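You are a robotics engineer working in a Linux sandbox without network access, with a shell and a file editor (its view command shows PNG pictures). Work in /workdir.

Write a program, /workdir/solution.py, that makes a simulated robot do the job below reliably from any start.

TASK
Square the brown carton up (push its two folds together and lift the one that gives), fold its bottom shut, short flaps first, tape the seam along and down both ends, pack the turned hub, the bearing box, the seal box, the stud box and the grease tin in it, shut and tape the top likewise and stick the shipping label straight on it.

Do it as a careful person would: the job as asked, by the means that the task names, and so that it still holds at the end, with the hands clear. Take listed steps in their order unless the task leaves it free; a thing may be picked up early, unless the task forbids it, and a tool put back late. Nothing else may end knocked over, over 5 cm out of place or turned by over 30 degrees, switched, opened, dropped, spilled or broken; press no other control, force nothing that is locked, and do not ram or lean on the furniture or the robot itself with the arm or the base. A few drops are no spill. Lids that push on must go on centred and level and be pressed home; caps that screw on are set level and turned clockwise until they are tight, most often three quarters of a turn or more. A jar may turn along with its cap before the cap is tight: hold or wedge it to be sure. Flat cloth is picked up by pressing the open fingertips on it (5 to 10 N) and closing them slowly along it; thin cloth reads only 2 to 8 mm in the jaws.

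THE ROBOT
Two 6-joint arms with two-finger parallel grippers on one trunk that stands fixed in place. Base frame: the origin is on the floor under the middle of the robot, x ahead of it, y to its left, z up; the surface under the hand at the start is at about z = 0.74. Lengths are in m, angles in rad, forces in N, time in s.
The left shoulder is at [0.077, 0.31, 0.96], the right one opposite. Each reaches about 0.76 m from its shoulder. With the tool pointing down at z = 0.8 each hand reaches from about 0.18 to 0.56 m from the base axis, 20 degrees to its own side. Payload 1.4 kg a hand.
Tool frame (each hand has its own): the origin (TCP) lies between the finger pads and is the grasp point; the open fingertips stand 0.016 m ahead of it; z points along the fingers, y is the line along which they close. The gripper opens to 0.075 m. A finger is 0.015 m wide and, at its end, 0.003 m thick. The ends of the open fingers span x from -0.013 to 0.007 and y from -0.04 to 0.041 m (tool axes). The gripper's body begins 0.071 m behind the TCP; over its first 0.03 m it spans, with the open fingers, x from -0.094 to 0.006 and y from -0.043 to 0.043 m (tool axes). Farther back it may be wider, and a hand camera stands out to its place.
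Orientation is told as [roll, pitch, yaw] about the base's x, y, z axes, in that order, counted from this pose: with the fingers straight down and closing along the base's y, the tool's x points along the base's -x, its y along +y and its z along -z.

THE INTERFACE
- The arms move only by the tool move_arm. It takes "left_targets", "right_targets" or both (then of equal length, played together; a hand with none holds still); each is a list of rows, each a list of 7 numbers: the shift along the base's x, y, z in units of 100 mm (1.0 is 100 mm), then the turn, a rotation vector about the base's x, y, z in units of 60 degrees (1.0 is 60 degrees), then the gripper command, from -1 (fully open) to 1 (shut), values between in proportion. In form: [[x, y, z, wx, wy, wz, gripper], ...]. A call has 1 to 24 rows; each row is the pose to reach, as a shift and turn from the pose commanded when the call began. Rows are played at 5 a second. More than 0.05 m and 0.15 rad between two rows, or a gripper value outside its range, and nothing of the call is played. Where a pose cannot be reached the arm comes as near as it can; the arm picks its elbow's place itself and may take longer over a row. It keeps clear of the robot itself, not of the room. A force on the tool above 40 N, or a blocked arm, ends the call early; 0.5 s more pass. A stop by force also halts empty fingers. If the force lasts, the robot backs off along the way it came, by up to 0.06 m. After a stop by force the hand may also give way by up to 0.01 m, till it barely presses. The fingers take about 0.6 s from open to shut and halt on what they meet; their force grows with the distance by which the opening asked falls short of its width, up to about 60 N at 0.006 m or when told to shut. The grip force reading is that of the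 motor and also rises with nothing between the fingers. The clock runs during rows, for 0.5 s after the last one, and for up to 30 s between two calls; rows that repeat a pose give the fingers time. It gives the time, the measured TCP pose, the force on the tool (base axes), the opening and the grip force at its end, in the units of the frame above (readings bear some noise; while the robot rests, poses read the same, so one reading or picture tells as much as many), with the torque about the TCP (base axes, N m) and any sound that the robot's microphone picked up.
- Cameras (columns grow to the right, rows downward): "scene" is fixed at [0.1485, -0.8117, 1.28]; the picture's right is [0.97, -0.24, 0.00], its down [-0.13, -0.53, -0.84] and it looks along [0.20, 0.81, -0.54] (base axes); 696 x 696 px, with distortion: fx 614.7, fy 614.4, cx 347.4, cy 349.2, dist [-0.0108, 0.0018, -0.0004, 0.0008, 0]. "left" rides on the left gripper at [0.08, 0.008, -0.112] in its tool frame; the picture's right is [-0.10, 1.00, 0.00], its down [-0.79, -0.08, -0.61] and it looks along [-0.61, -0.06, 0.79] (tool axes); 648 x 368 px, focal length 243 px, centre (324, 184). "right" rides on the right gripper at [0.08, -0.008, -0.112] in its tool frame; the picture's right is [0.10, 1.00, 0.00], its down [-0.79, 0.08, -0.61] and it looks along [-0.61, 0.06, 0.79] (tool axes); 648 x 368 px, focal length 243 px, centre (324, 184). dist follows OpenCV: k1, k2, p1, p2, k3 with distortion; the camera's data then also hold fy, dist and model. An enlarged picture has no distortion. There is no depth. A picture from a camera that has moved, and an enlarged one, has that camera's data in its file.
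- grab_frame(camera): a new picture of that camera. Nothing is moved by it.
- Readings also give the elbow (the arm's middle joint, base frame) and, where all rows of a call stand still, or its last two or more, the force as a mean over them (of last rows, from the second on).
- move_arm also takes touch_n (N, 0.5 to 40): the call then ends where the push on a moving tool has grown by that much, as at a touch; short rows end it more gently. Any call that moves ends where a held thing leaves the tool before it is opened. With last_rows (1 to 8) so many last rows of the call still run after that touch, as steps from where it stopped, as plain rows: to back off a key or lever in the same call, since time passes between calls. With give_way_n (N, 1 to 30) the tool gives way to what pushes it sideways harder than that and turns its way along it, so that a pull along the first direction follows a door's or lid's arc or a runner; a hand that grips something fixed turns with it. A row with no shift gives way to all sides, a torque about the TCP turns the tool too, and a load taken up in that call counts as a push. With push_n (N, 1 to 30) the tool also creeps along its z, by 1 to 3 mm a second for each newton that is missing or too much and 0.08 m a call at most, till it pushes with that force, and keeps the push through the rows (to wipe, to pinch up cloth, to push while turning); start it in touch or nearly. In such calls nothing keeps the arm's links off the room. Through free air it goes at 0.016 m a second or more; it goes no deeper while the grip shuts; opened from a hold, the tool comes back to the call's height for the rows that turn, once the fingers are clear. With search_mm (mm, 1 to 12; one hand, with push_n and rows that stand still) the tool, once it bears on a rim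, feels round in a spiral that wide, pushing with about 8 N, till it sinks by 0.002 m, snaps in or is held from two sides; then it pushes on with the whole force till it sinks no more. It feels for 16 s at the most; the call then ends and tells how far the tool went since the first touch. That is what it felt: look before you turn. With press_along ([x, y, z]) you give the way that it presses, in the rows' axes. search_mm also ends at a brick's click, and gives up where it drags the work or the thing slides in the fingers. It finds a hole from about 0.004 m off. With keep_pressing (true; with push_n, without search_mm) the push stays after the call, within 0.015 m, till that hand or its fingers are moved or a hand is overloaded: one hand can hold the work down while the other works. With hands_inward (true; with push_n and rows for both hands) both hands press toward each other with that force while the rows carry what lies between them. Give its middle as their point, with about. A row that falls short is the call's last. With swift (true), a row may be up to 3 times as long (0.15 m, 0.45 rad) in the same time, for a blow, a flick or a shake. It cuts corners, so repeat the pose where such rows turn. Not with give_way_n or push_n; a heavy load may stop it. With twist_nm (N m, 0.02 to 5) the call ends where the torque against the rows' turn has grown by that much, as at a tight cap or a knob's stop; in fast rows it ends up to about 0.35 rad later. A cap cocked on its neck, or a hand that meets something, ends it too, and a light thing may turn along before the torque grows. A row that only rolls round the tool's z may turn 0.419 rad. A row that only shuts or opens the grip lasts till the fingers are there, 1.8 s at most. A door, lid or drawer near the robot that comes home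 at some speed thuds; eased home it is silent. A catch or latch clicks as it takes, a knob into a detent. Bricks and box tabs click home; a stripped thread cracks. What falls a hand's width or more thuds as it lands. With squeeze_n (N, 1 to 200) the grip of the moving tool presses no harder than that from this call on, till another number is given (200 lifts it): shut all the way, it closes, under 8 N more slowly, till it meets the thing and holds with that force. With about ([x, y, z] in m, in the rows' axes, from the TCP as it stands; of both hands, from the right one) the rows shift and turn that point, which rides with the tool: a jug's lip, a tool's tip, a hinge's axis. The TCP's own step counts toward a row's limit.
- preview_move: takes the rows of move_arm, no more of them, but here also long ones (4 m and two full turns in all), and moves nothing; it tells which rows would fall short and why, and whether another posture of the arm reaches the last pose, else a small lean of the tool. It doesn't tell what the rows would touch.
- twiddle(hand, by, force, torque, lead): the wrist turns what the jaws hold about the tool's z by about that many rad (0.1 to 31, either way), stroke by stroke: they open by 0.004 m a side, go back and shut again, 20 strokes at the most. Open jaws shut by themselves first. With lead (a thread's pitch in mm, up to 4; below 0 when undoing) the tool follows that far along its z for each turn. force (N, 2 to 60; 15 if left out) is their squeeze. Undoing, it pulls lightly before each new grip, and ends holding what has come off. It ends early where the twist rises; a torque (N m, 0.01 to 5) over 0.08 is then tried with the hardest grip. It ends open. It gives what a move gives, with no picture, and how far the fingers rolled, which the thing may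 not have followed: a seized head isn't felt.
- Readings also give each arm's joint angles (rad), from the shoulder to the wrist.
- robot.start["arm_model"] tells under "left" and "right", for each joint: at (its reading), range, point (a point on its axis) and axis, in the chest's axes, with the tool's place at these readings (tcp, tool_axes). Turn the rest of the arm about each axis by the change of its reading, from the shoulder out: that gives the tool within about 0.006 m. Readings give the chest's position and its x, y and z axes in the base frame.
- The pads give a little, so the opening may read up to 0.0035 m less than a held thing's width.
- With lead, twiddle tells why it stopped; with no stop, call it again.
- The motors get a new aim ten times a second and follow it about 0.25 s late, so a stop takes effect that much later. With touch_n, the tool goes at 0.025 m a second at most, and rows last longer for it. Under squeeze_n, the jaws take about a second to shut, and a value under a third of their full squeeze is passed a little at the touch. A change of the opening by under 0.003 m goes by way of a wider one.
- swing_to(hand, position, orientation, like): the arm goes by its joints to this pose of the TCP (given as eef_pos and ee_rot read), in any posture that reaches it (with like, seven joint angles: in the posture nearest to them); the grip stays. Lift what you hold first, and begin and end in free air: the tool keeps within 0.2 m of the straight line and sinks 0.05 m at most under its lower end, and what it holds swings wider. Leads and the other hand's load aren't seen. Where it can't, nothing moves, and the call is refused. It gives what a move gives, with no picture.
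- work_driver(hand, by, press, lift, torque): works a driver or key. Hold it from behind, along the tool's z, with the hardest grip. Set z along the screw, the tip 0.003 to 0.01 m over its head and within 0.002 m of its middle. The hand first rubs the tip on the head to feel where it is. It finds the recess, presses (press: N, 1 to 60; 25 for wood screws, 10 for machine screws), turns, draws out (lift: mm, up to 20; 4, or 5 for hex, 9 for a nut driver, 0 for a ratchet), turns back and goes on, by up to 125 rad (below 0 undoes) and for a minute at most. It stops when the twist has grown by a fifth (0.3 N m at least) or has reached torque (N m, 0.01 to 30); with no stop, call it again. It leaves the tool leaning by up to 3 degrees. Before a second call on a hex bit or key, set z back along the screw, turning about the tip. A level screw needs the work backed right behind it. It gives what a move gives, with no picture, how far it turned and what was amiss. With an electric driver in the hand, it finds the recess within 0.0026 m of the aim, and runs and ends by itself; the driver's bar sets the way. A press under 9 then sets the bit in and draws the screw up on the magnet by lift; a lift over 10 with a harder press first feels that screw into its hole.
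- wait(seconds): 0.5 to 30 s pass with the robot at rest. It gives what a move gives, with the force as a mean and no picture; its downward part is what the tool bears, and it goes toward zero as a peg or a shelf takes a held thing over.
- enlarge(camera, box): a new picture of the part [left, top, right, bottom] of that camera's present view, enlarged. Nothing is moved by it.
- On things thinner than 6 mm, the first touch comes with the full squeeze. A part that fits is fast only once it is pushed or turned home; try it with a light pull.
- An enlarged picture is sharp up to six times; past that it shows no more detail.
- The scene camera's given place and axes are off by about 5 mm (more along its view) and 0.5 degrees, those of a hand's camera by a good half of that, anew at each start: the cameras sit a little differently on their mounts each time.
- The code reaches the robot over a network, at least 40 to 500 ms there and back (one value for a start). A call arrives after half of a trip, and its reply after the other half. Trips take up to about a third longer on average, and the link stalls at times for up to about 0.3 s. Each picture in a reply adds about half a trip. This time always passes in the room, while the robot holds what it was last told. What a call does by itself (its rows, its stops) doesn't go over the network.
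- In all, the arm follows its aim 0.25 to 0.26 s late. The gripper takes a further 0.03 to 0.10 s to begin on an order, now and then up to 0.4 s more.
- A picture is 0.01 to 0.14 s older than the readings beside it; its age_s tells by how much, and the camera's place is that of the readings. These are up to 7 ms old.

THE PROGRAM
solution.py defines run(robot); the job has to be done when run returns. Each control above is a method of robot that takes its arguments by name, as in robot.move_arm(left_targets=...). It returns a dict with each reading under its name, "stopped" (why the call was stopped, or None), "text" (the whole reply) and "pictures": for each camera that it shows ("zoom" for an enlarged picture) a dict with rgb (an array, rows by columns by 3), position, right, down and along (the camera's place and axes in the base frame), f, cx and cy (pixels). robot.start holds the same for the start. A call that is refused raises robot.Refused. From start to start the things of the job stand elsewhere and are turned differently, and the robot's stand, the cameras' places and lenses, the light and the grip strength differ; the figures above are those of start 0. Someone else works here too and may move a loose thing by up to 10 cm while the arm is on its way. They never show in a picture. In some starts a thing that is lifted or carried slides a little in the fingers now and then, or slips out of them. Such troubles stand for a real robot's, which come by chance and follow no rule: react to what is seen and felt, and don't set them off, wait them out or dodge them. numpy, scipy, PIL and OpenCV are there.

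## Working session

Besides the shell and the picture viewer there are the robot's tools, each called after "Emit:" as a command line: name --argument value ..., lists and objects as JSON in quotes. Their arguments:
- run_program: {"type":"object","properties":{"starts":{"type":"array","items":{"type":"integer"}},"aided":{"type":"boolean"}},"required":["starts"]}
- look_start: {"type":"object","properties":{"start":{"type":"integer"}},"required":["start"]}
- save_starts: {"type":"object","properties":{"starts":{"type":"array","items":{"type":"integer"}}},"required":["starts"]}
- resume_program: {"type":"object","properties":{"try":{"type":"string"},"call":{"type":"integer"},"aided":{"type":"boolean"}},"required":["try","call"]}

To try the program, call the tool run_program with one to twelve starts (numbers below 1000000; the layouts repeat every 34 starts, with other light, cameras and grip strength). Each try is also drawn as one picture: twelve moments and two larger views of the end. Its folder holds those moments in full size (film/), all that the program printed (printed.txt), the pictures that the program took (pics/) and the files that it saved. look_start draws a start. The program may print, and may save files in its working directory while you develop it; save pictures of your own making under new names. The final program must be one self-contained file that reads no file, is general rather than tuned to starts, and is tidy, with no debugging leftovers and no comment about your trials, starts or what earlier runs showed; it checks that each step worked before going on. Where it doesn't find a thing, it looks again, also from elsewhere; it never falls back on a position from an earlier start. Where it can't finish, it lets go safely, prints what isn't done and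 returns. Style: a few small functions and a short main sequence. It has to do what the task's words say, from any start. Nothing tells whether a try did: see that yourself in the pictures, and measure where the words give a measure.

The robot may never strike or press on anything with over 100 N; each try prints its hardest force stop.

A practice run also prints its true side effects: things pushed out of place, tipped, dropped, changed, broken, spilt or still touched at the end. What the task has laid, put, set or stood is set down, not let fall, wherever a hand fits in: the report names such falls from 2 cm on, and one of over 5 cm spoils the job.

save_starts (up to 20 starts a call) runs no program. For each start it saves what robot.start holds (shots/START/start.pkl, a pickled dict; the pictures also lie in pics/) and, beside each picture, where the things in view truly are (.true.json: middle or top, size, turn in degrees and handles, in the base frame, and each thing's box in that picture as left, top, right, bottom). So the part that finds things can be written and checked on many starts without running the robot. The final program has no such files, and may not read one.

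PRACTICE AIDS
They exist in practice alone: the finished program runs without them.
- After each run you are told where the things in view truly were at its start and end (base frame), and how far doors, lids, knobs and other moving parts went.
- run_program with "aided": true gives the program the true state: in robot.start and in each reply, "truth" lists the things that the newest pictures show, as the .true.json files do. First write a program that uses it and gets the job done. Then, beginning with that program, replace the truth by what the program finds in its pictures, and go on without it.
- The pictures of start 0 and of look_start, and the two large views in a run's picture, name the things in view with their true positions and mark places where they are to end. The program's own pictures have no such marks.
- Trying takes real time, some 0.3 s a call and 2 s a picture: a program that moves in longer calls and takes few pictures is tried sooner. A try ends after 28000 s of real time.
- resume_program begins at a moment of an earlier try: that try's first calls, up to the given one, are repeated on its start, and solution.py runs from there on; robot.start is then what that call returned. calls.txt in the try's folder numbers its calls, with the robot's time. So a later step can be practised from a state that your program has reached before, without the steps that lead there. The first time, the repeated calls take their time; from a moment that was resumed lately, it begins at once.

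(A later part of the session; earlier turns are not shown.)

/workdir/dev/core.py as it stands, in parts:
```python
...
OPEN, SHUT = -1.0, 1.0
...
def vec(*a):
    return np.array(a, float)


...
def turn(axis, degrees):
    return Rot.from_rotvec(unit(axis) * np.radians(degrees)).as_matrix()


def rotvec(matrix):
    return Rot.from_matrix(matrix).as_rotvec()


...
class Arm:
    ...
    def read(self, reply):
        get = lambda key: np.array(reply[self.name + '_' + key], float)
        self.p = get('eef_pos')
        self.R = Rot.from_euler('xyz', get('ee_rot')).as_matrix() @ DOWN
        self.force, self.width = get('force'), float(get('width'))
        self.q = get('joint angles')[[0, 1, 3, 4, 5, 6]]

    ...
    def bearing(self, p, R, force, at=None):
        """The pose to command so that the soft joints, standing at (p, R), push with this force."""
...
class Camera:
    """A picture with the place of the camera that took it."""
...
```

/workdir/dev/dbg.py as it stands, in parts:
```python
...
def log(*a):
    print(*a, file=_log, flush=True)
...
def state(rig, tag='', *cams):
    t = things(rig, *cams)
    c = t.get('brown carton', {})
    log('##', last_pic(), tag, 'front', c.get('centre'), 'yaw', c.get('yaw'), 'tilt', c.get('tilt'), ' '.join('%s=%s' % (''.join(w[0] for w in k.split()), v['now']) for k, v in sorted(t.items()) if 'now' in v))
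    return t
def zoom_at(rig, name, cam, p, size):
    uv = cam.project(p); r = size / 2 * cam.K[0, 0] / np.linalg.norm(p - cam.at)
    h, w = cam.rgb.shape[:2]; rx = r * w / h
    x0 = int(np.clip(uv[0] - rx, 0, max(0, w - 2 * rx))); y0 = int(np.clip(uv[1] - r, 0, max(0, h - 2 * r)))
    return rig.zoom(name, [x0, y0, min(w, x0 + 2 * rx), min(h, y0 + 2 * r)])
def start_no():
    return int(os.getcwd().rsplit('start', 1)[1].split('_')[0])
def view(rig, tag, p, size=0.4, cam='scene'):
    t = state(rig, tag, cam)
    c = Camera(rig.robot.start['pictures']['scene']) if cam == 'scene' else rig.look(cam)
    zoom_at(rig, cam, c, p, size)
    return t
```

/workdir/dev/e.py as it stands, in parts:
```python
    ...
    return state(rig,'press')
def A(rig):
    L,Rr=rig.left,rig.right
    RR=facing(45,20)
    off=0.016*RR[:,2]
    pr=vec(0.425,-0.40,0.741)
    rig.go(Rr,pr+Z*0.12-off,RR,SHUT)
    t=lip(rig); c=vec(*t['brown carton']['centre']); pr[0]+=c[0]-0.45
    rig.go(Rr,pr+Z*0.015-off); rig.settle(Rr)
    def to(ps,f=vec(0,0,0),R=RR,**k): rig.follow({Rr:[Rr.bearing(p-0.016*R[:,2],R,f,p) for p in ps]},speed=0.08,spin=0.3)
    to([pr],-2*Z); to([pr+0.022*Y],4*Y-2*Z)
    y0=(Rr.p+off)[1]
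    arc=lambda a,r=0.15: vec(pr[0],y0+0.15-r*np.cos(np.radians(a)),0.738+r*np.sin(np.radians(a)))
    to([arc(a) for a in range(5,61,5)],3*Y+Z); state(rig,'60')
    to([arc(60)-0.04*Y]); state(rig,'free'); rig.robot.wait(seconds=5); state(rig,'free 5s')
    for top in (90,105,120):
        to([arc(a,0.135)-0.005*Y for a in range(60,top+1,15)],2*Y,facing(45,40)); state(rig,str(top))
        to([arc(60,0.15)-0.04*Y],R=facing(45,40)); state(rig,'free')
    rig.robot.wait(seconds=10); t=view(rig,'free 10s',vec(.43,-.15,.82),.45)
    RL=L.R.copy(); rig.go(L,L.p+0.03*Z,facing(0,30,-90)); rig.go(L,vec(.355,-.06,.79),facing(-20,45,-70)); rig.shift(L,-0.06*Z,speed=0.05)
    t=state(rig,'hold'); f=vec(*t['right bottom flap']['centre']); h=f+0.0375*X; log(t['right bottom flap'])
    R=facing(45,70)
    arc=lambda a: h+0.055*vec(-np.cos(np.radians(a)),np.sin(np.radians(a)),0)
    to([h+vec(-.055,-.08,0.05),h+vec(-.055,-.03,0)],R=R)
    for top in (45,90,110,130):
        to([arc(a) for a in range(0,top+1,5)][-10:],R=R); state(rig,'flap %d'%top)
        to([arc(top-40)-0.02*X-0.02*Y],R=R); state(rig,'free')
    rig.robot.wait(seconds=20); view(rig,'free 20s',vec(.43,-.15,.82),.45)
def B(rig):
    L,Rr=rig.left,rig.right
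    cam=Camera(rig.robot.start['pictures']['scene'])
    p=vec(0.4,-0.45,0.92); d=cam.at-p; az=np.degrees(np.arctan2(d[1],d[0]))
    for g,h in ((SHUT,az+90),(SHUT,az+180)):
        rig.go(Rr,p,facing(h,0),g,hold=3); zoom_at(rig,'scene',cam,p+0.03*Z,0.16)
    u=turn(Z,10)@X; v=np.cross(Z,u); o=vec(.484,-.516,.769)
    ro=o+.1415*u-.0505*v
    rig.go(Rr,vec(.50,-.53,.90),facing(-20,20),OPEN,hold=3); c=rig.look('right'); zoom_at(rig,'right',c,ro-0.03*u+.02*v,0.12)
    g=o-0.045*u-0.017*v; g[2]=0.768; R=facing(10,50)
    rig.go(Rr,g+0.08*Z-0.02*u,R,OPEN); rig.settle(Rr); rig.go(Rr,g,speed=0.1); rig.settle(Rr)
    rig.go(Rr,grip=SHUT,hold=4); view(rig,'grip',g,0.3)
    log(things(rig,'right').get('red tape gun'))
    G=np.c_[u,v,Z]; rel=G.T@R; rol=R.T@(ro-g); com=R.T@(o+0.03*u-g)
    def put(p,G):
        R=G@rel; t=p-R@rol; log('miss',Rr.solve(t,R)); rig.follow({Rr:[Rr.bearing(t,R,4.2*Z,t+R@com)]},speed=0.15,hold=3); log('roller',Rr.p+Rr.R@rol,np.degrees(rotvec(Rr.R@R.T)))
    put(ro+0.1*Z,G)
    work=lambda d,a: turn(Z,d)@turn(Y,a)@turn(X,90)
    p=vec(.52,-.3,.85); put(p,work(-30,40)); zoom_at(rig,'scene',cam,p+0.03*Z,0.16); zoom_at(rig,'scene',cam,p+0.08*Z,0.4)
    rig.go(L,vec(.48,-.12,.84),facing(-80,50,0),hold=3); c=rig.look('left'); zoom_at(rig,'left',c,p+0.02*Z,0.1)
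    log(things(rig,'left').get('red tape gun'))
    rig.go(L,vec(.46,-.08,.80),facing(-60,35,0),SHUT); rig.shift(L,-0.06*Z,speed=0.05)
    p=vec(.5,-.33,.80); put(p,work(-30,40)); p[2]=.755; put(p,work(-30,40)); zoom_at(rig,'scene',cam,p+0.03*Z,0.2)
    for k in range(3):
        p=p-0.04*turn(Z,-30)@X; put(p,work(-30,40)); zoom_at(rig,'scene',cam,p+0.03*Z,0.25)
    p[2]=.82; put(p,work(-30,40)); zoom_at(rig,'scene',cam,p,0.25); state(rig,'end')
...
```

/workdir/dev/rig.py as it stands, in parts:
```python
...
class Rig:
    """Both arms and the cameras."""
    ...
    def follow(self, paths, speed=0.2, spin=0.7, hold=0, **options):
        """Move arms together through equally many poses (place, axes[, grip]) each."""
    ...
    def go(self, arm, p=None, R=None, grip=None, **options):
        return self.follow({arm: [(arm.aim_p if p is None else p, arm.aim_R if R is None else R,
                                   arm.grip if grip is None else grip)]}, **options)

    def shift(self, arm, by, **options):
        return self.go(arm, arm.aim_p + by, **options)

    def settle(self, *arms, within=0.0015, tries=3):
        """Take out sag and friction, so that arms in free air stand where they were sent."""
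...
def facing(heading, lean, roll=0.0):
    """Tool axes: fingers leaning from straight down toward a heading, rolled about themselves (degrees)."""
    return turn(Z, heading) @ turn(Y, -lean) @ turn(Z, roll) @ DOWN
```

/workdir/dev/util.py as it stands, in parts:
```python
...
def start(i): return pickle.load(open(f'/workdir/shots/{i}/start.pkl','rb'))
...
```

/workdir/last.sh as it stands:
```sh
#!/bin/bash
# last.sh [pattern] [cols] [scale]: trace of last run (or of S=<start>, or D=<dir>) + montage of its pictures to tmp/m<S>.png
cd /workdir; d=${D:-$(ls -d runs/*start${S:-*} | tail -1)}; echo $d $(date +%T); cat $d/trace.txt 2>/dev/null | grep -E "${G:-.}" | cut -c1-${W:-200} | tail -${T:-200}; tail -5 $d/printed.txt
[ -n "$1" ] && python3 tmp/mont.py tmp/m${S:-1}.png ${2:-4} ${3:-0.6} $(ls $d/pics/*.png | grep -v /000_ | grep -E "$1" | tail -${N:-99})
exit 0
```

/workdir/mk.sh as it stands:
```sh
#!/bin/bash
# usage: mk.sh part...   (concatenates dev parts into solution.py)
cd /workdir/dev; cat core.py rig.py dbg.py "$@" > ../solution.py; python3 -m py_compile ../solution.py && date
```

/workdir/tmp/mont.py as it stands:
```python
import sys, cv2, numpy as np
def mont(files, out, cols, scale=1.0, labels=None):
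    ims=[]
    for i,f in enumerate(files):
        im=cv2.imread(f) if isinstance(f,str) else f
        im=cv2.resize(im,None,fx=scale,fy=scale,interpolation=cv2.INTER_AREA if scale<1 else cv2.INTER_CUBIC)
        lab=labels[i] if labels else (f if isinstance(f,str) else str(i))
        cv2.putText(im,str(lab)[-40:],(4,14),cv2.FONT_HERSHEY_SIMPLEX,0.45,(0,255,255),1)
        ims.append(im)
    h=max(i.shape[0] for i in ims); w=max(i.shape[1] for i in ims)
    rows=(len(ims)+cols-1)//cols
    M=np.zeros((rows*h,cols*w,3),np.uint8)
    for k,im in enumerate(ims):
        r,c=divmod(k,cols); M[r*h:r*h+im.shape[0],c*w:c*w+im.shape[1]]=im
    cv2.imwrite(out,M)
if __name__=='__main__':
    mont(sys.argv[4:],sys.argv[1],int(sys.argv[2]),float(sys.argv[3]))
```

Emit:
run_program --starts '[7,75]' --aided true

```text
start 7: the program ran to its end; ended at 101 s after 57 calls; force stops 3, the hardest at 44 N; side effects: kit carton back bottom is still touched; picture: runs/013_start7/film.png
truly, at the start (base frame, m): brown carton middle [0.45, -0.125, 0.742], turned -90.0 degrees; turned hub middle [0.49, 0.199, 0.755], turned 74.0 degrees; brown carton inside top [0.41, -0.125, 0.818], turned -90.0 degrees; bearing box middle [0.346, 0.024, 0.75], turned 169.0 degrees; seal box middle [0.321, 0.172, 0.751], turned 34.0 degrees; stud box middle [0.478, 0.04, 0.754], turned -144.0 degrees; grease tin middle [0.338, 0.253, 0.753], turned -25.0 degrees; shipping label middle [0.568, 0.11, 0.815], turned -90.0 degrees; brown carton left bottom flap middle [0.37, -0.095, 0.748], turned to 0.0 degrees (shut 90.0, open 0.0); brown carton front bottom flap middle [0.366, -0.125, 0.742], turned to 0.0 degrees (shut 90.0, open 0.0); brown carton left wall middle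 [0.45, -0.095, 0.748], turned to 2.0 degrees (shut 90.0, open 0.0); brown carton back bottom flap middle [0.366, -0.275, 0.751], turned to 0.0 degrees (shut 90.0, open 0.0); brown carton right bottom flap middle [0.37, -0.305, 0.744], turned to -0.0 degrees (shut 90.0, open 0.0); brown carton back wall middle [0.45, -0.275, 0.751], turned to 178.0 degrees (shut 90.0, open 0.0); brown carton left top flap middle [0.53, -0.095, 0.748], turned to 0.0 degrees (shut 90.0, open 0.0); brown carton front top flap middle [0.534, -0.125, 0.742], turned to 0.0 degrees (shut 90.0, open 0.0)
truly, at the end (base frame, m): brown carton middle [0.483, -0.126, 0.745], turned -99.0 degrees; turned hub middle [0.49, 0.199, 0.755], turned 74.0 degrees; brown carton inside top [0.443, -0.122, 0.822], turned -99.0 degrees; bearing box middle [0.346, 0.025, 0.75], turned 171.0 degrees; seal box middle [0.321, 0.172, 0.751], turned 34.0 degrees; stud box middle [0.478, 0.04, 0.754], turned -144.0 degrees; grease tin middle [0.338, 0.253, 0.753], turned -25.0 degrees; shipping label middle [0.568, 0.11, 0.815], turned -90.0 degrees; brown carton back bottom flap middle [0.375, -0.26, 0.749], turned to 0.6 degrees (shut 90.0, open 0.0); brown carton left bottom flap middle [0.409, -0.083, 0.753], turned to 0.3 degrees (shut 90.0, open 0.0); brown carton right bottom flap middle [0.374, -0.29, 0.742], turned to -0.1 degrees (shut 90.0, open 0.0); brown carton front bottom flap middle [0.4, -0.112, 0.745], turned to 0.0 degrees (shut 90.0, open 0.0); brown carton back wall middle [0.458, -0.274, 0.749], turned to 178.0 degrees (shut 90.0, open 0.0); brown carton left wall middle [0.488, -0.096, 0.753], turned to 2.0 degrees (shut 90.0, open 0.0); brown carton right wall middle [0.453, -0.304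, 0.742], turned to 2.0 degrees (shut 90.0, open 0.0); brown carton left top flap middle [0.566, -0.109, 0.753], turned to 0.0 degrees (shut 90.0, open 0.0)
truly, parts that move: brown carton left bottom flap turns from 90 (shut) to 0 (open) degrees: 0 at the start, 0 to 0.4 on the way, 0.3 at the end; brown carton front bottom flap turns from 90 (shut) to 0 (open) degrees: 0 at the start, -0.1 to 0 on the way, 0 at the end; brown carton left wall turns from 90 (shut) to 0 (open) degrees: 2 at the start, 2 to 14.7 on the way, 2 at the end; brown carton back bottom flap turns from 90 (shut) to 0 (open) degrees: 0 at the start, 0 to 0.6 on the way, 0.6 at the end; brown carton right bottom flap turns from 90 (shut) to 0 (open) degrees: -0 at the start, -0.2 to -0 on the way, -0.1 at the end; brown carton back wall turns from 90 (shut) to 0 (open) degrees: 178 at the start, 121.7 to 178 on the way, 178 at the end; brown carton left top flap turns from 90 (shut) to 0 (open) degrees: 0 at the start, 0 to 0 on the way, 0 at the end; brown carton front top flap turns from 90 (shut) to 0 (open) degrees: 0 at the start, 0 to 0 on the way, 0 at the end

start 75: the program ran to its end; ended at 44 s after 36 calls; force stops 0; side effects: kit carton left is still touched; kit gun is still touched; picture: runs/013_start75/film.png
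truly, at the start (base frame, m): brown carton middle [0.45, -0.125, 0.742], turned -90.0 degrees; turned hub middle [0.49, 0.199, 0.755], turned 74.0 degrees; brown carton inside top [0.41, -0.125, 0.818], turned -90.0 degrees; bearing box middle [0.346, 0.024, 0.75], turned 169.0 degrees; seal box middle [0.321, 0.172, 0.751], turned 34.0 degrees; stud box middle [0.478, 0.04, 0.754], turned -144.0 degrees; grease tin middle [0.338, 0.253, 0.753], turned -25.0 degrees; shipping label middle [0.568, 0.11, 0.815], turned -90.0 degrees; brown carton left bottom flap middle [0.37, -0.095, 0.748], turned to 0.0 degrees (shut 90.0, open 0.0); brown carton front bottom flap middle [0.366, -0.125, 0.742], turned to 0.0 degrees (shut 90.0, open 0.0); brown carton left wall middle [0.45, -0.095, 0.748], turned to 2.0 degrees (shut 90.0, open 0.0); brown carton back bottom flap middle [0.366, -0.275, 0.751], turned to 0.0 degrees (shut 90.0, open 0.0); brown carton right bottom flap middle [0.37, -0.305, 0.744], turned to -0.0 degrees (shut 90.0, open 0.0); brown carton back wall middle [0.45, -0.275, 0.751], turned to 178.0 degrees (shut 90.0, open 0.0); brown carton left top flap middle [0.53, -0.095, 0.748], turned to 0.0 degrees (shut 90.0, open 0.0); brown carton right wall middle [0.45, -0.305, 0.744], turned to 2.0 degrees (shut 90.0, open 0.0)
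truly, at the end (base frame, m): turned hub middle [0.49, 0.199, 0.755], turned 74.0 degrees; brown carton inside top [0.422, -0.134, 0.818], turned -92.0 degrees; bearing box middle [0.346, 0.024, 0.75], turned 169.0 degrees; seal box middle [0.321, 0.172, 0.751], turned 34.0 degrees; stud box middle [0.478, 0.04, 0.754], turned -144.0 degrees; grease tin middle [0.338, 0.253, 0.753], turned -25.0 degrees; shipping label middle [0.568, 0.11, 0.815], turned -90.0 degrees; brown carton left wall middle [0.462, -0.105, 0.748], turned to 2.0 degrees (shut 90.0, open 0.0); brown carton left top flap middle [0.542, -0.108, 0.748], turned to 0.0 degrees (shut 90.0, open 0.0); red tape gun middle [0.346, -0.232, 0.976], turned -27.0 degrees; brown carton front top flap middle [0.545, -0.138, 0.742], turned to 0.1 degrees (shut 90.0, open 0.0); brown carton left bottom flap middle [0.382, -0.103, 0.748], turned to 0.0 degrees (shut 90.0, open 0.0); brown carton front bottom flap middle [0.378, -0.133, 0.742], turned to 0.0 degrees (shut 90.0, open 0.0); brown carton back wall middle [0.457, -0.285, 0.751], turned to 178.0 degrees (shut 90.0, open 0.0); brown carton back top flap middle [0.541, -0.288, 0.751], turned to 0.0 degrees (shut 90.0, open 0.0); brown carton back bottom flap middle [0.373, -0.283, 0.751], turned to 0.0 degrees (shut 90.0, open 0.0)
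truly, parts that move: brown carton left bottom flap turns from 90 (shut) to 0 (open) degrees: 0 at the start, 0 to 0 on the way, 0 at the end; brown carton front bottom flap turns from 90 (shut) to 0 (open) degrees: 0 at the start, 0 to 0 on the way, 0 at the end; brown carton left wall turns from 90 (shut) to 0 (open) degrees: 2 at the start, 2 to 2 on the way, 2 at the end; brown carton back bottom flap turns from 90 (shut) to 0 (open) degrees: 0 at the start, 0 to 0 on the way, 0 at the end; brown carton right bottom flap turns from 90 (shut) to 0 (open) degrees: -0 at the start, -0 to -0 on the way, -0 at the end; brown carton back wall turns from 90 (shut) to 0 (open) degrees: 178 at the start, 178 to 178 on the way, 178 at the end; brown carton left top flap turns from 90 (shut) to 0 (open) degrees: 0 at the start, 0 to 0 on the way, 0 at the end; brown carton right wall turns from 90 (shut) to 0 (open) degrees: 2 at the start, 2 to 2 on the way, 2 at the end
```

```bash
cd /workdir; S=7 G='##|reach|table|name' ./last.sh zoom 2 0.7; S=75 ./last.sh zoom 4 0.55
```

```text
runs/013_start7 13:24:59
table [ 0.312 -0.142  0.745]
## 010 press front [0.465, -0.128, 0.742] yaw -94.0 tilt 0 bbf=0.0 bw=178.0 fbf=-0.1 lbf=0.2 lw=2.0 rbf=-0.0 rw=2.0
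## 017 60 front [0.465, -0.125, 0.742] yaw -93.0 tilt 0 bbf=0.0 btf=0.0 bw=121.7 fbf=-0.1 lbf=0.2 rbf=-0.0 rtf=-0.0 rw=58.3
## 019 free front [0.465, -0.125, 0.742] yaw -93.0 tilt 0 bbf=0.0 bw=165.5 fbf=-0.1 lbf=0.2 lw=14.5 rbf=-0.0 rtf=-0.0 rw=14.5
## 022 free 5s front [0.465, -0.125, 0.742] yaw -93.0 tilt 0 bbf=0.0 bw=165.5 fbf=-0.1 lbf=0.2 lw=14.5 rbf=-0.0 rtf=-0.0 rw=14.5
## 024 90 front [0.465, -0.125, 0.742] yaw -93.0 tilt 0 bbf=0.0 btf=0.0 bw=165.5 fbf=-0.1 lbf=0.2 lw=14.5 rbf=-0.0 rw=14.5
## 026 free front [0.465, -0.125, 0.742] yaw -93.0 tilt 0 bbf=0.0 bw=165.5 fbf=-0.1 lbf=0.2 lw=14.5 rbf=-0.0 rtf=-0.0 rw=14.5
## 028 105 front [0.465, -0.125, 0.742] yaw -93.0 tilt 0 bbf=0.0 btf=0.0 bw=165.5 fbf=-0.1 lbf=0.2 lw=14.5 rbf=-0.0 rw=14.5
## 030 free front [0.465, -0.125, 0.742] yaw -93.0 tilt 0 bbf=0.0 bw=165.5 fbf=-0.1 lbf=0.2 lw=14.5 rbf=-0.0 rtf=-0.0 rw=14.5
## 032 120 front [0.465, -0.125, 0.742] yaw -93.0 tilt 0 bbf=0.0 btf=0.0 bw=165.5 fbf=-0.1 lbf=0.2 ltf=0.0 lw=14.5 rw=14.5
## 034 free front [0.465, -0.125, 0.742] yaw -93.0 tilt 0 bbf=0.0 bw=165.5 fbf=-0.1 lbf=0.2 lw=14.5 rbf=-0.0 rtf=-0.0 rw=14.5
## 037 free 10s front [0.465, -0.125, 0.742] yaw -93.0 tilt 0 bbf=0.0 bw=165.5 fbf=-0.1 lbf=0.2 lw=14.5 rbf=-0.0 rtf=-0.0 rw=14.5
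## 042 hold front [0.481, -0.129, 0.742] yaw -100.0 tilt 0 bbf=0.0 bw=178.0 fbf=-0.0 lbf=0.4 lw=2.0 rbf=-0.0 rtf=-0.0 rw=2.0
{'name': 'brown carton right bottom flap', 'centre': [0.37, -0.292, 0.744], 'handles': [[0.345, -0.263, 0.744]], 'moves': 'turns', 'axis': [0.18, 0.98, -0.03], 'pivot': [0.408, -0.299, 0.744], 'now': 
## 046 flap 45 front [0.481, -0.129, 0.742] yaw -100.0 tilt 0 bbf=0.6 bw=178.0 fbf=0.0 lbf=0.3 lw=2.0 rbf=-0.2 rtf=-0.0 rw=2.0
## 048 free front [0.481, -0.129, 0.742] yaw -100.0 tilt 0 bbf=0.5 bw=178.0 fbf=-0.0 lbf=0.4 ltf=0.0 lw=2.0 rbf=-0.1 rw=2.0
## 050 flap 90 front [0.481, -0.129, 0.742] yaw -100.0 tilt 0 bbf=0.5 bw=178.0 fbf=0.0 lbf=0.3 lw=2.0 rbf=-0.1 rtf=-0.0 rw=2.0
## 052 free front [0.481, -0.129, 0.745] yaw -100.0 tilt 2 bbf=0.4 bw=178.0 fbf=-0.0 lbf=0.4 ltf=0.0 lw=2.0 rbf=-0.0 rw=2.0
## 054 flap 110 front [0.481, -0.128, 0.742] yaw -100.0 tilt 0 bbf=0.5 bw=178.0 fbf=-0.0 lbf=0.4 lw=2.0 rbf=-0.0 rtf=0.0 rw=2.0
## 056 free front [0.481, -0.128, 0.745] yaw -100.0 tilt 2 bbf=0.5 bw=178.0 fbf=-0.0 lbf=0.4 ltf=0.0 lw=2.0 rbf=-0.1 rw=2.0
## 058 flap 130 front [0.483, -0.126, 0.742] yaw -99.0 tilt 0 bbf=0.5 bw=178.0 fbf=0.0 lbf=0.3 ltf=0.0 lw=2.0 rbf=-0.1 rw=2.0
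## 060 free front [0.483, -0.126, 0.745] yaw -99.0 tilt 2 bbf=0.6 bw=178.0 fbf=0.0 lbf=0.3 ltf=0.0 lw=2.0 rbf=-0.1 rw=2.0
## 063 free 20s front [0.483, -0.126, 0.745] yaw -99.0 tilt 2 bbf=0.6 bw=178.0 fbf=0.0 lbf=0.3 ltf=0.0 lw=2.0 rbf=-0.1 rw=2.0
runs/013_start75 13:24:59
R t3 p 401,-450,921 e 1,0,1 d 0,0,0 F 2,-1,1 w0.0 
R t7 p 399,-451,918 e -1,-1,-2 d 0,1,0 F 0,0,0 w0.0 
R t10 p 499,-529,902 e -1,1,2 d 0,0,1 F -4,2,0 w74.9 
R t13 p 422,-543,847 e -1,1,-1 d 1,0,0 F 0,-1,1 w74.9 
R t14 p 441,-541,768 e -2,0,0 d 0,0,0 F -1,0,1 w74.9 
R t15 p 443,-540,768 e 0,0,0 d 0,0,0 F 0,0,-1 w74.9 
R t17 p 444,-542,769 e 2,-2,1 d 0,0,0 F 0,0,1 w21.8 
## 014 grip front [0.45, -0.125, 0.742] yaw -90.0 tilt 0 bbf=0.0 btf=0.0 bw=178.0 rbf=-0.0 rtf=-0.0 rw=2.0
{'name': 'red tape gun', 'centre': [0.484, -0.516, 0.769], 'size': [0.307, 0.125, 0.058], 'yaw': 10.0, 'tilt': 0, 'foot_top_z': [0.74, 0.799], 'handles': [[0.395, -0.549, 0.769]]}
miss (array([-0.735,  0.414,  1.955,  0.141,  0.922, -0.69 ]), 4.368309364793013e-06)
R t20 p 445,-541,866 e -15,5,-28 d 1,6,-2 F 0,0,-5 w21.8 
roller [ 0.634 -0.542  0.868] [-0.648 -0.138 -0.019]
miss (array([-0.101, -0.346,  2.61 , -0.141,  1.219,  1.856]), 1.351750791473008e-05)
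R t24 p 419,-239,998 e -8,-2,-36 d 0,9,0 F 0,0,-4 w21.8 
roller [ 0.524 -0.301  0.853] [-0.396 -0.046  0.453]
L t29 p 480,-118,842 e 0,2,2 d 0,0,1 F -1,0,0 w74.8 
{'name': 'red tape gun', 'centre': [0.456, -0.265, 0.981], 'size': [0.307, 0.125, 0.058], 'yaw': -30.0, 'tilt': 90, 'foot_top_z': [0.834, 1.128], 'handles': [[0.385, -0.224, 1.029]]}
L t31 p 460,-78,796 e 0,2,-4 d 0,0,0 F -1,2,1 w0.0 
L t33 p 473,-91,772 e 13,-11,32 d -3,-2,0 F -1,3,9 w0.0 
miss (array([-0.256, -0.253,  2.779, -0.366,  1.088,  1.764]), 1.001729872605454e-06)
R t35 p 398,-268,948 e -10,1,-30 d 2,8,-1 F 0,1,-4 w21.8 
roller [ 0.502 -0.329  0.802] [0.107 0.24  0.113]
miss (array([-0.256, -0.004,  2.865, -0.7  ,  1.088,  1.764]), 9.341182636465985e-07)
R t36 p 401,-268,908 e -8,1,-23 d 1,6,-1 F 1,0,-2 w21.8 
roller [ 0.51  -0.331  0.766] [-0.719 -1.429  0.363]
miss (array([-0.193, -0.17 ,  3.01 , -0.697,  1.14 ,  1.803]), 7.01206345348047e-05)
R t38 p 368,-250,908 e -7,-1,-24 d 0,6,0 F 0,0,-3 w21.8 
roller [ 0.477 -0.312  0.766] [-0.929 -1.657  0.788]
miss (array([-0.093, -0.454,  3.054, -0.563,  1.225,  1.86 ]), 0.04243269075058455)
R t40 p 343,-236,908 e 5,-9,-25 d 0,6,0 F 0,-1,-4 w21.8  right hand out of reach, approached as far as the arm can:row 2 (row 2: joint 3 at its end (1 is at the shoulder); short by 0.016 m and 0.
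roller [ 0.452 -0.299  0.766] [-0.716 -1.431  0.649]
miss (array([ 0.083, -1.095,  3.054, -0.028,  1.376,  1.953]), 0.08616444598039437)
R t41 p 342,-236,909 e 44,-28,-32 d -1,7,0 F 0,-1,-4 w21.8  right hand out of reach, approached as far as the arm can:row 1 (row 1: joint 3 at its end (1 is at the shoulder); short by 0.019 m and 0.
roller [ 0.45  -0.298  0.767] [-0.563 -1.158  0.477]
miss (array([ 0.083, -1.147,  2.968,  0.276,  1.376,  1.954]), 1.8086875401608054e-05)
R t43 p 307,-207,989 e 5,-1,-16 d -1,2,0 F 0,-1,-4 w21.8 
roller [ 0.429 -0.268  0.858] [-0.343 -6.936  0.897]
## 042 end front None yaw None tilt None bbf=0.0 btf=0.0 bw=178.0 fbf=0.0 lbf=0.0 ltf=0.0 lw=2.0
```

View /workdir/tmp/m75.png

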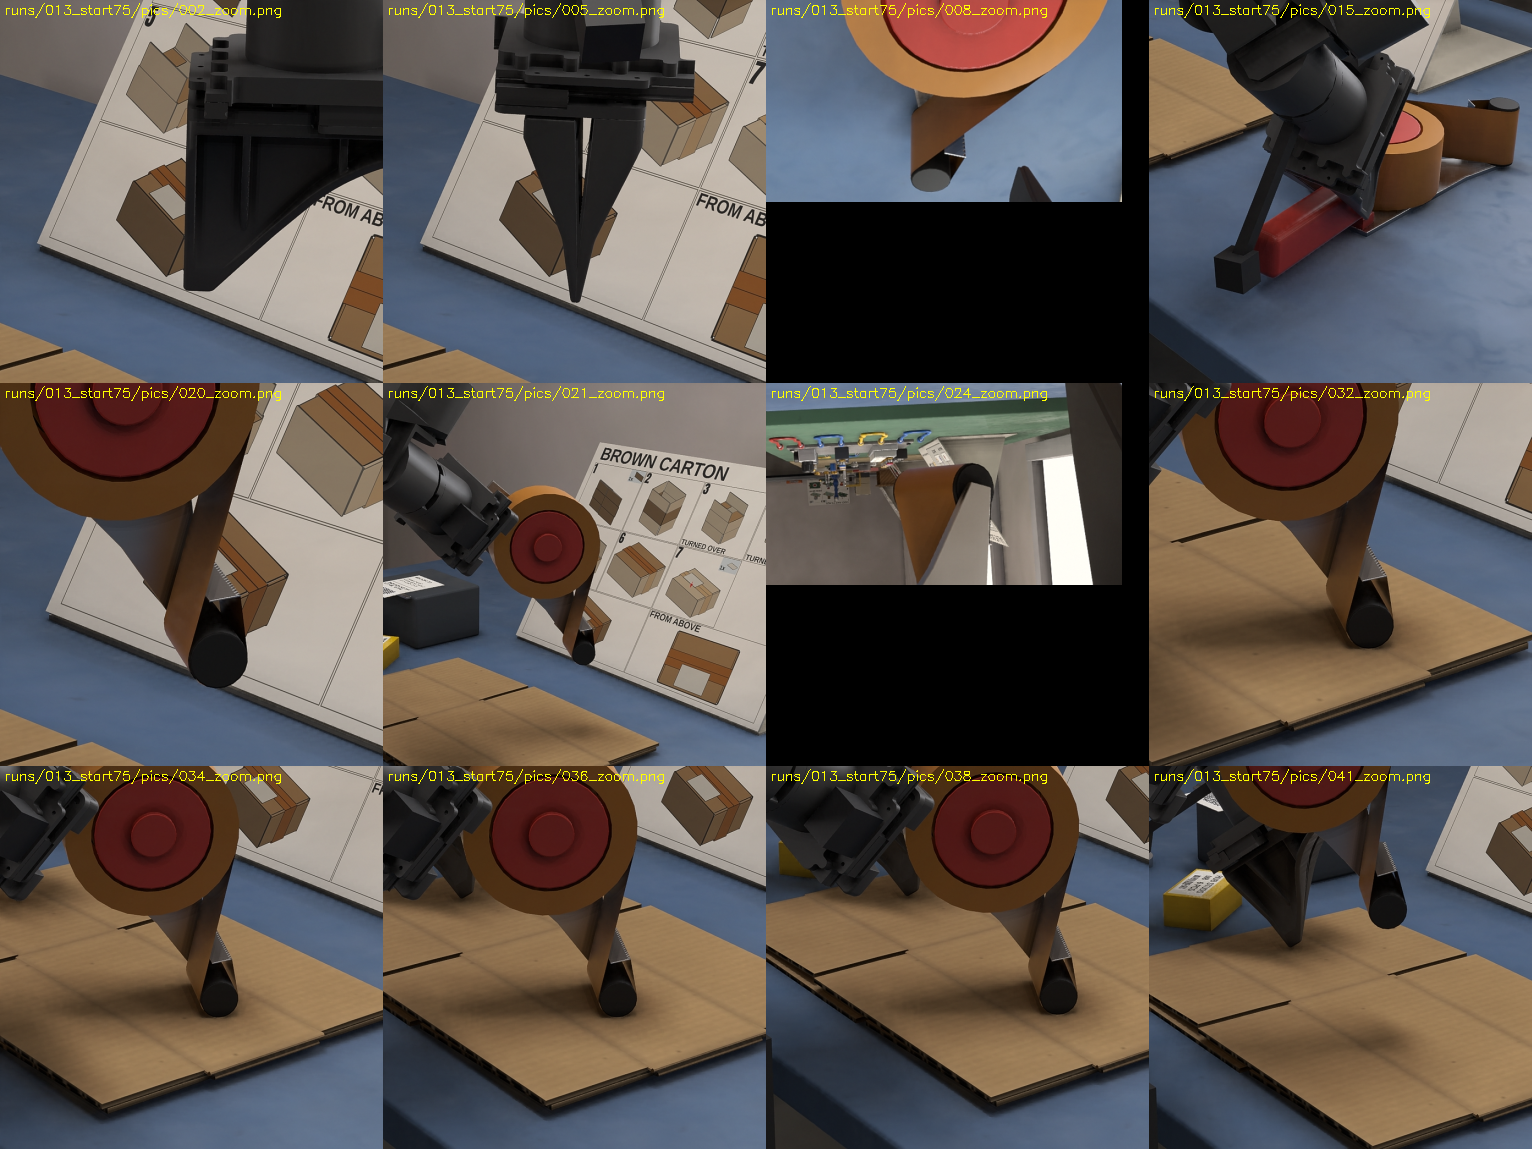

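```bash
cd /workdir; python3 - <<'EOF'
import cv2,numpy as np
d='runs/013_start75/pics/'
a=cv2.imread(d+'020_zoom.png')[200:,150:600]; b=cv2.imread(d+'032_zoom.png')[200:,200:650]; c=cv2.imread(d+'008_zoom.png')[100:,150:500]
f=lambda i:cv2.resize(np.clip((i/255.)**0.7*255,0,255).astype(np.uint8),None,fx=600/i.shape[0],fy=600/i.shape[0],interpolation=cv2.INTER_CUBIC)
cv2.imwrite('tmp/a.png',np.hstack([f(a),f(b),f(c)]))
EOF
cat shots/7/pics/000_scene.true.json | python3 -c "
import json,sys
for t in json.load(sys.stdin)['things']: print(t)" | cut -c1-420 | head -14; python3 -c "
import pickle;s=pickle.load(open('shots/7/start.pkl','rb'));print(s['arm_model']['right']); print([k for k in s])"
```

```text
{'name': 'brown carton', 'centre': [0.45, -0.125, 0.742], 'size': [0.21, 0.091, 0.004], 'yaw': -90.0, 'tilt': 0, 'foot_top_z': [0.74, 0.743]}
{'name': 'turned hub', 'centre': [0.49, 0.199, 0.755], 'size': [0.054, 0.051, 0.03], 'yaw': 74.0, 'tilt': 0, 'foot_top_z': [0.74, 0.77], 'box': [220, 300, 254, 328]}
{'name': 'brown carton inside', 'top': [0.41, -0.125, 0.818], 'size': [0.198, 0.138], 'yaw': -90.0}
{'name': 'bearing box', 'centre': [0.346, 0.024, 0.75], 'size': [0.052, 0.052, 0.02], 'yaw': 169.0, 'tilt': 0, 'foot_top_z': [0.74, 0.76], 'box': [180, 366, 225, 402]}
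{'name': 'seal box', 'centre': [0.321, 0.172, 0.751], 'size': [0.052, 0.052, 0.022], 'yaw': 34.0, 'tilt': 0, 'foot_top_z': [0.74, 0.762], 'box': [121, 331, 170, 364]}
{'name': 'stud box', 'centre': [0.478, 0.04, 0.754], 'size': [0.07, 0.042, 0.028], 'yaw': -144.0, 'tilt': 0, 'foot_top_z': [0.74, 0.768], 'box': [254, 333, 300, 374]}
{'name': 'grease tin', 'centre': [0.338, 0.253, 0.753], 'size': [0.05, 0.05, 0.026], 'yaw': -25.0, 'tilt': 0, 'foot_top_z': [0.74, 0.766], 'box': [120, 310, 152, 337]}
{'name': 'shipping label', 'centre': [0.568, 0.11, 0.815], 'size': [0.064, 0.1, 0.0], 'yaw': -90.0, 'tilt': 0, 'foot_top_z': [0.814, 0.816], 'box': [267, 273, 342, 302]}
{'name': 'brown carton left bottom flap', 'centre': [0.37, -0.095, 0.748], 'handles': [[0.34, -0.119, 0.749]], 'moves': 'turns', 'axis': [0.0, -1.0, 0.03], 'pivot': [0.408, -0.095, 0.748], 'now': 0.0, 'shut_open': [90.0, 0.0], 'box': [207, 388, 307, 450]}
{'name': 'brown carton front bottom flap', 'centre': [0.366, -0.125, 0.742], 'handles': [[0.336, -0.091, 0.742]], 'moves': 'turns', 'axis': [0.0, 1.0, 0.0], 'pivot': [0.404, -0.125, 0.742], 'now': 0.0, 'shut_open': [90.0, 0.0], 'box': [205, 405, 303, 481]}
{'name': 'brown carton left wall', 'centre': [0.45, -0.095, 0.748], 'moves': 'turns', 'axis': [-1.0, 0.0, 0.0], 'pivot': [0.45, -0.17, 0.749], 'now': 2.0, 'shut_open': [90.0, 0.0], 'box': [255, 371, 362, 432]}
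{'name': 'brown carton back bottom flap', 'centre': [0.366, -0.275, 0.751], 'handles': [[0.336, -0.309, 0.751]], 'moves': 'turns', 'axis': [0.0, -1.0, 0.0], 'pivot': [0.404, -0.275, 0.751], 'now': 0.0, 'shut_open': [90.0, 0.0], 'box': [255, 434, 399, 542]}
{'name': 'brown carton right bottom flap', 'centre': [0.37, -0.305, 0.744], 'handles': [[0.34, -0.281, 0.744]], 'moves': 'turns', 'axis': [0.0, 1.0, -0.03], 'pivot': [0.408, -0.305, 0.744], 'now': -0.0, 'shut_open': [90.0, 0.0], 'box': [282, 481, 401, 544]}
{'name': 'brown carton back wall', 'centre': [0.45, -0.275, 0.751], 'moves': 'turns', 'axis': [-1.0, 0.0, 0.0], 'pivot': [0.45, -0.38, 0.749], 'now': 178.0, 'shut_open': [90.0, 0.0], 'box': [305, 412, 465, 520]}
{'at': [0.5709, 0.32638, 0.0, 1.54095, 1.26816, 1.56434, 0.56985], 'range': [[-2.58309, 3.01942], [-1.53589, 2.05949], [0.0, 0.0], [0.03491, 3.05433], [-1.53589, 1.53589], [0.03491, 3.10669], [-2.05949, 2.05949]], 'point': [[0.06, -0.3, -0.0409], [0.0768, -0.2892, 0.0], [0.0768, -0.2892, 0.0], [0.148, -0.2434, 0.2501], [0.3599, -0.1074, 0.2359], [0.3936, -0.0858, 0.1621], [0.3604, -0.1068, 0.1266]], 'axis': [[0.0, 0.0, 1.0], [-0.5404, 0.8414, 0.0], [0.0, 0.0, 0.0], [-0.5404, 0.8414, 0.0], [-0.5404, 0.8414, 0.0], [-0.8414, -0.5404, -0.0062], [0.0017, 0.0088, -1.0]], 'slides': [False, False, False, False, False, False, False], 'tcp': [0.3166, -0.1057, -0.0045], 'tool_axes': [[-1.0, -0.0011, -0.0017], [-0.0011, 1.0, 0.0088], [0.0017, 0.0088, -1.0]]}
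['stopped', 'text', 'time', 'left_eef_pos', 'left_ee_rot', 'left_force', 'left_moment', 'left_width', 'left_gripper_force', 'left_joint angles', 'left_elbow', 'right_eef_pos', 'right_ee_rot', 'right_force', 'right_moment', 'right_width', 'right_gripper_force', 'right_joint angles', 'right_elbow', 'chest position', 'chest axes', 'pictures', 'arm_model']
```

View /workdir/tmp/a.png

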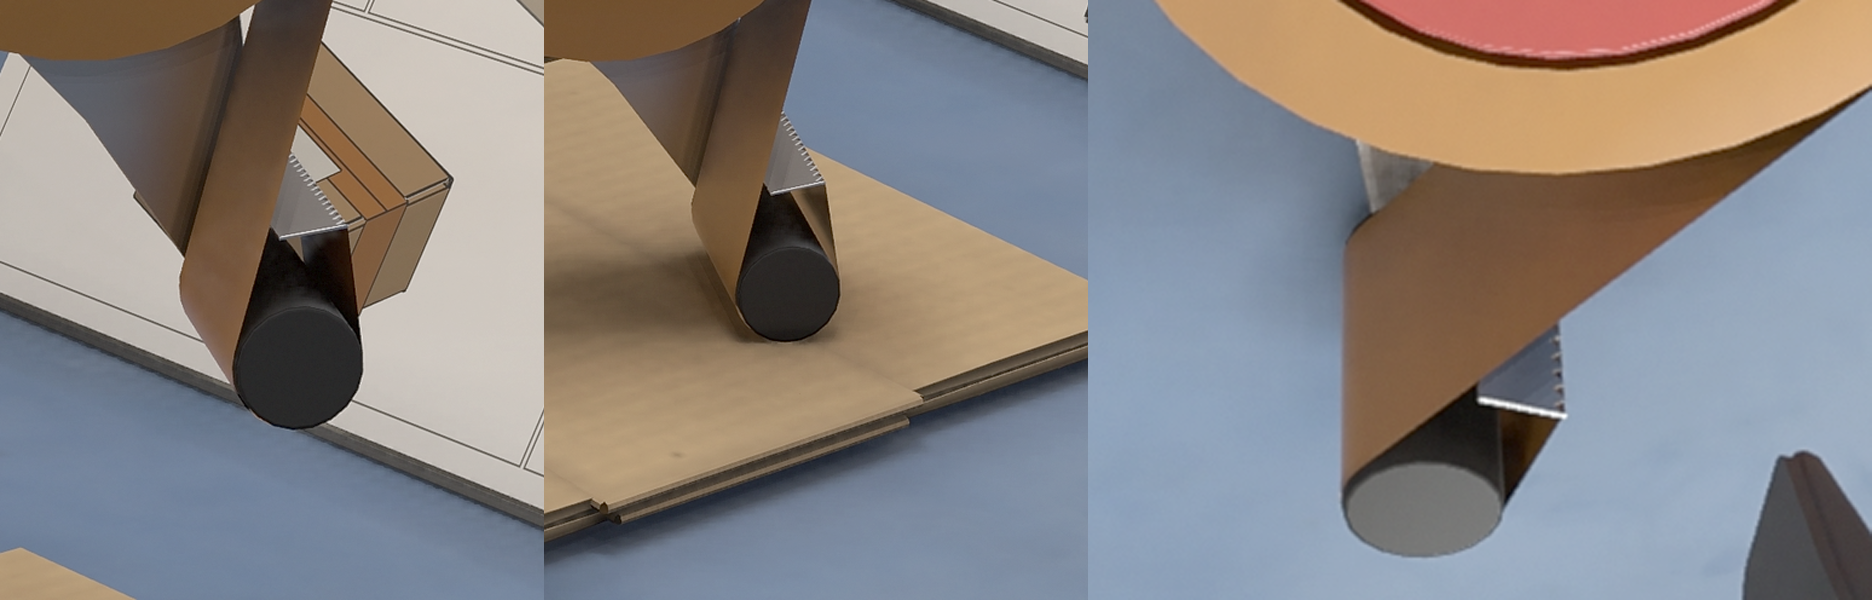

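```bash
cd /workdir; python3 - <<'EOF'
s=open('dev/e.py').read()
a=s.index("    to([arc(a) for a in range(5,61,5)]"); b=s.index("def B(rig)")
s=s[:a]+'''    to([arc(a) for a in range(5,66,5)],3*Y+Z); state(rig,'65')
    to([arc(a,0.14) for a in range(70,top+1,5)],2*Y,facing(45,40)); state(rig,str(top))
    to([arc(a,0.14) for a in range(top,64,-5)],R=facing(45,40)); state(rig,'back')
    to([arc(60,0.15)-0.04*Y],R=facing(45,40)); state(rig,'free')
    rig.robot.wait(seconds=10); t=view(rig,'free 10s',vec(.43,-.15,.82),.45)
    if t['right wall']['now']<70: return
    rig.go(L,L.p+0.03*Z,facing(0,30,-90)); rig.go(L,vec(.335,-.06,.79),facing(-20,45,-70)); rig.go(L,vec(.355,-.06,.765)); rig.shift(L,-0.04*Z,speed=0.05)
    t=state(rig,'hold'); h=vec(*t['right bottom flap']['pivot']); ax=vec(*t['right bottom flap']['axis']); ax*=np.sign(ax[2]); log(t['right bottom flap'])
    R=facing(45,70)
    arc=lambda a: h+0.06*(turn(ax,-a)@-X)
    to([h+vec(-.055,-.08,0.05),h+vec(-.055,-.03,0)],R=R)
    lo=0
    for top in (45,90,110,130):
        to([arc(a) for a in range(lo,top+1,5)],R=R); state(rig,'flap %d'%top); lo=max(top-70,-20)
        to([arc(a) for a in range(top,lo-1,-10)],R=R); state(rig,'free')
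    rig.robot.wait(seconds=20); view(rig,'free 20s',vec(.43,-.15,.82),.45)
def B(rig):
    L,Rr=rig.left,rig.right
    cam=Camera(rig.robot.start['pictures']['scene'])
    u=turn(Z,10)@X; v=np.cross(Z,u); o=vec(.484,-.516,.769)
    ro=o+.1415*u-.0505*v
    g=o-0.045*u-0.017*v; g[2]=0.768; R=facing(10,50)
    rig.go(Rr,g+0.12*Z-0.02*u,R,OPEN); rig.go(Rr,g,speed=0.1); rig.settle(Rr)
    rig.go(Rr,grip=SHUT,hold=4)
    G=np.c_[u,v,Z]; rel=G.T@R; rol=R.T@(ro-g); com=R.T@(o+0.03*u-g)
    def put(p,G,f=vec(0,0,0)):
        R=G@rel; t=p-R@rol; a=Rr.bearing(t,R,4.2*Z,t+R@com); b=Rr.bearing(t,R,f,p)
        rig.follow({Rr:[(a[0]+b[0]-t,b[1]@R.T@a[1])]},speed=0.1,hold=3); log('roller',Rr.p+Rr.R@rol,np.degrees(rotvec(Rr.R@R.T)))
    put(ro+0.1*Z,G)
    work=lambda d,a: turn(Z,d)@turn(Y,a)@turn(X,90)
    W=work(-20,60)
    rig.go(L,vec(.46,-.08,.80),facing(-60,35,0),SHUT); rig.shift(L,-0.07*Z,speed=0.05)
    p=vec(.56,-.30,.82); put(p,W); p[2]=.764
    for f in (2,4,8):
        put(p,W,-f*Z); p=p-0.03*turn(Z,-20)@X; put(p,W,-f*Z); zoom_at(rig,'scene',cam,p+0.03*Z,0.2)
    p=p+vec(-.03,0,.05); put(p,W); zoom_at(rig,'scene',cam,p,0.25); state(rig,'end')
def run(robot):
    rig=Rig(robot); k=start_no()//34
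    [lambda:A(rig,105),lambda:A(rig,125),lambda:B(rig)][k]()
'''
s=s.replace("def A(rig):","def A(rig,top):")
open('dev/e.py','w').write(s)
EOF
./mk.sh e.py
```

```text
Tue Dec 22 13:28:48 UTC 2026
```

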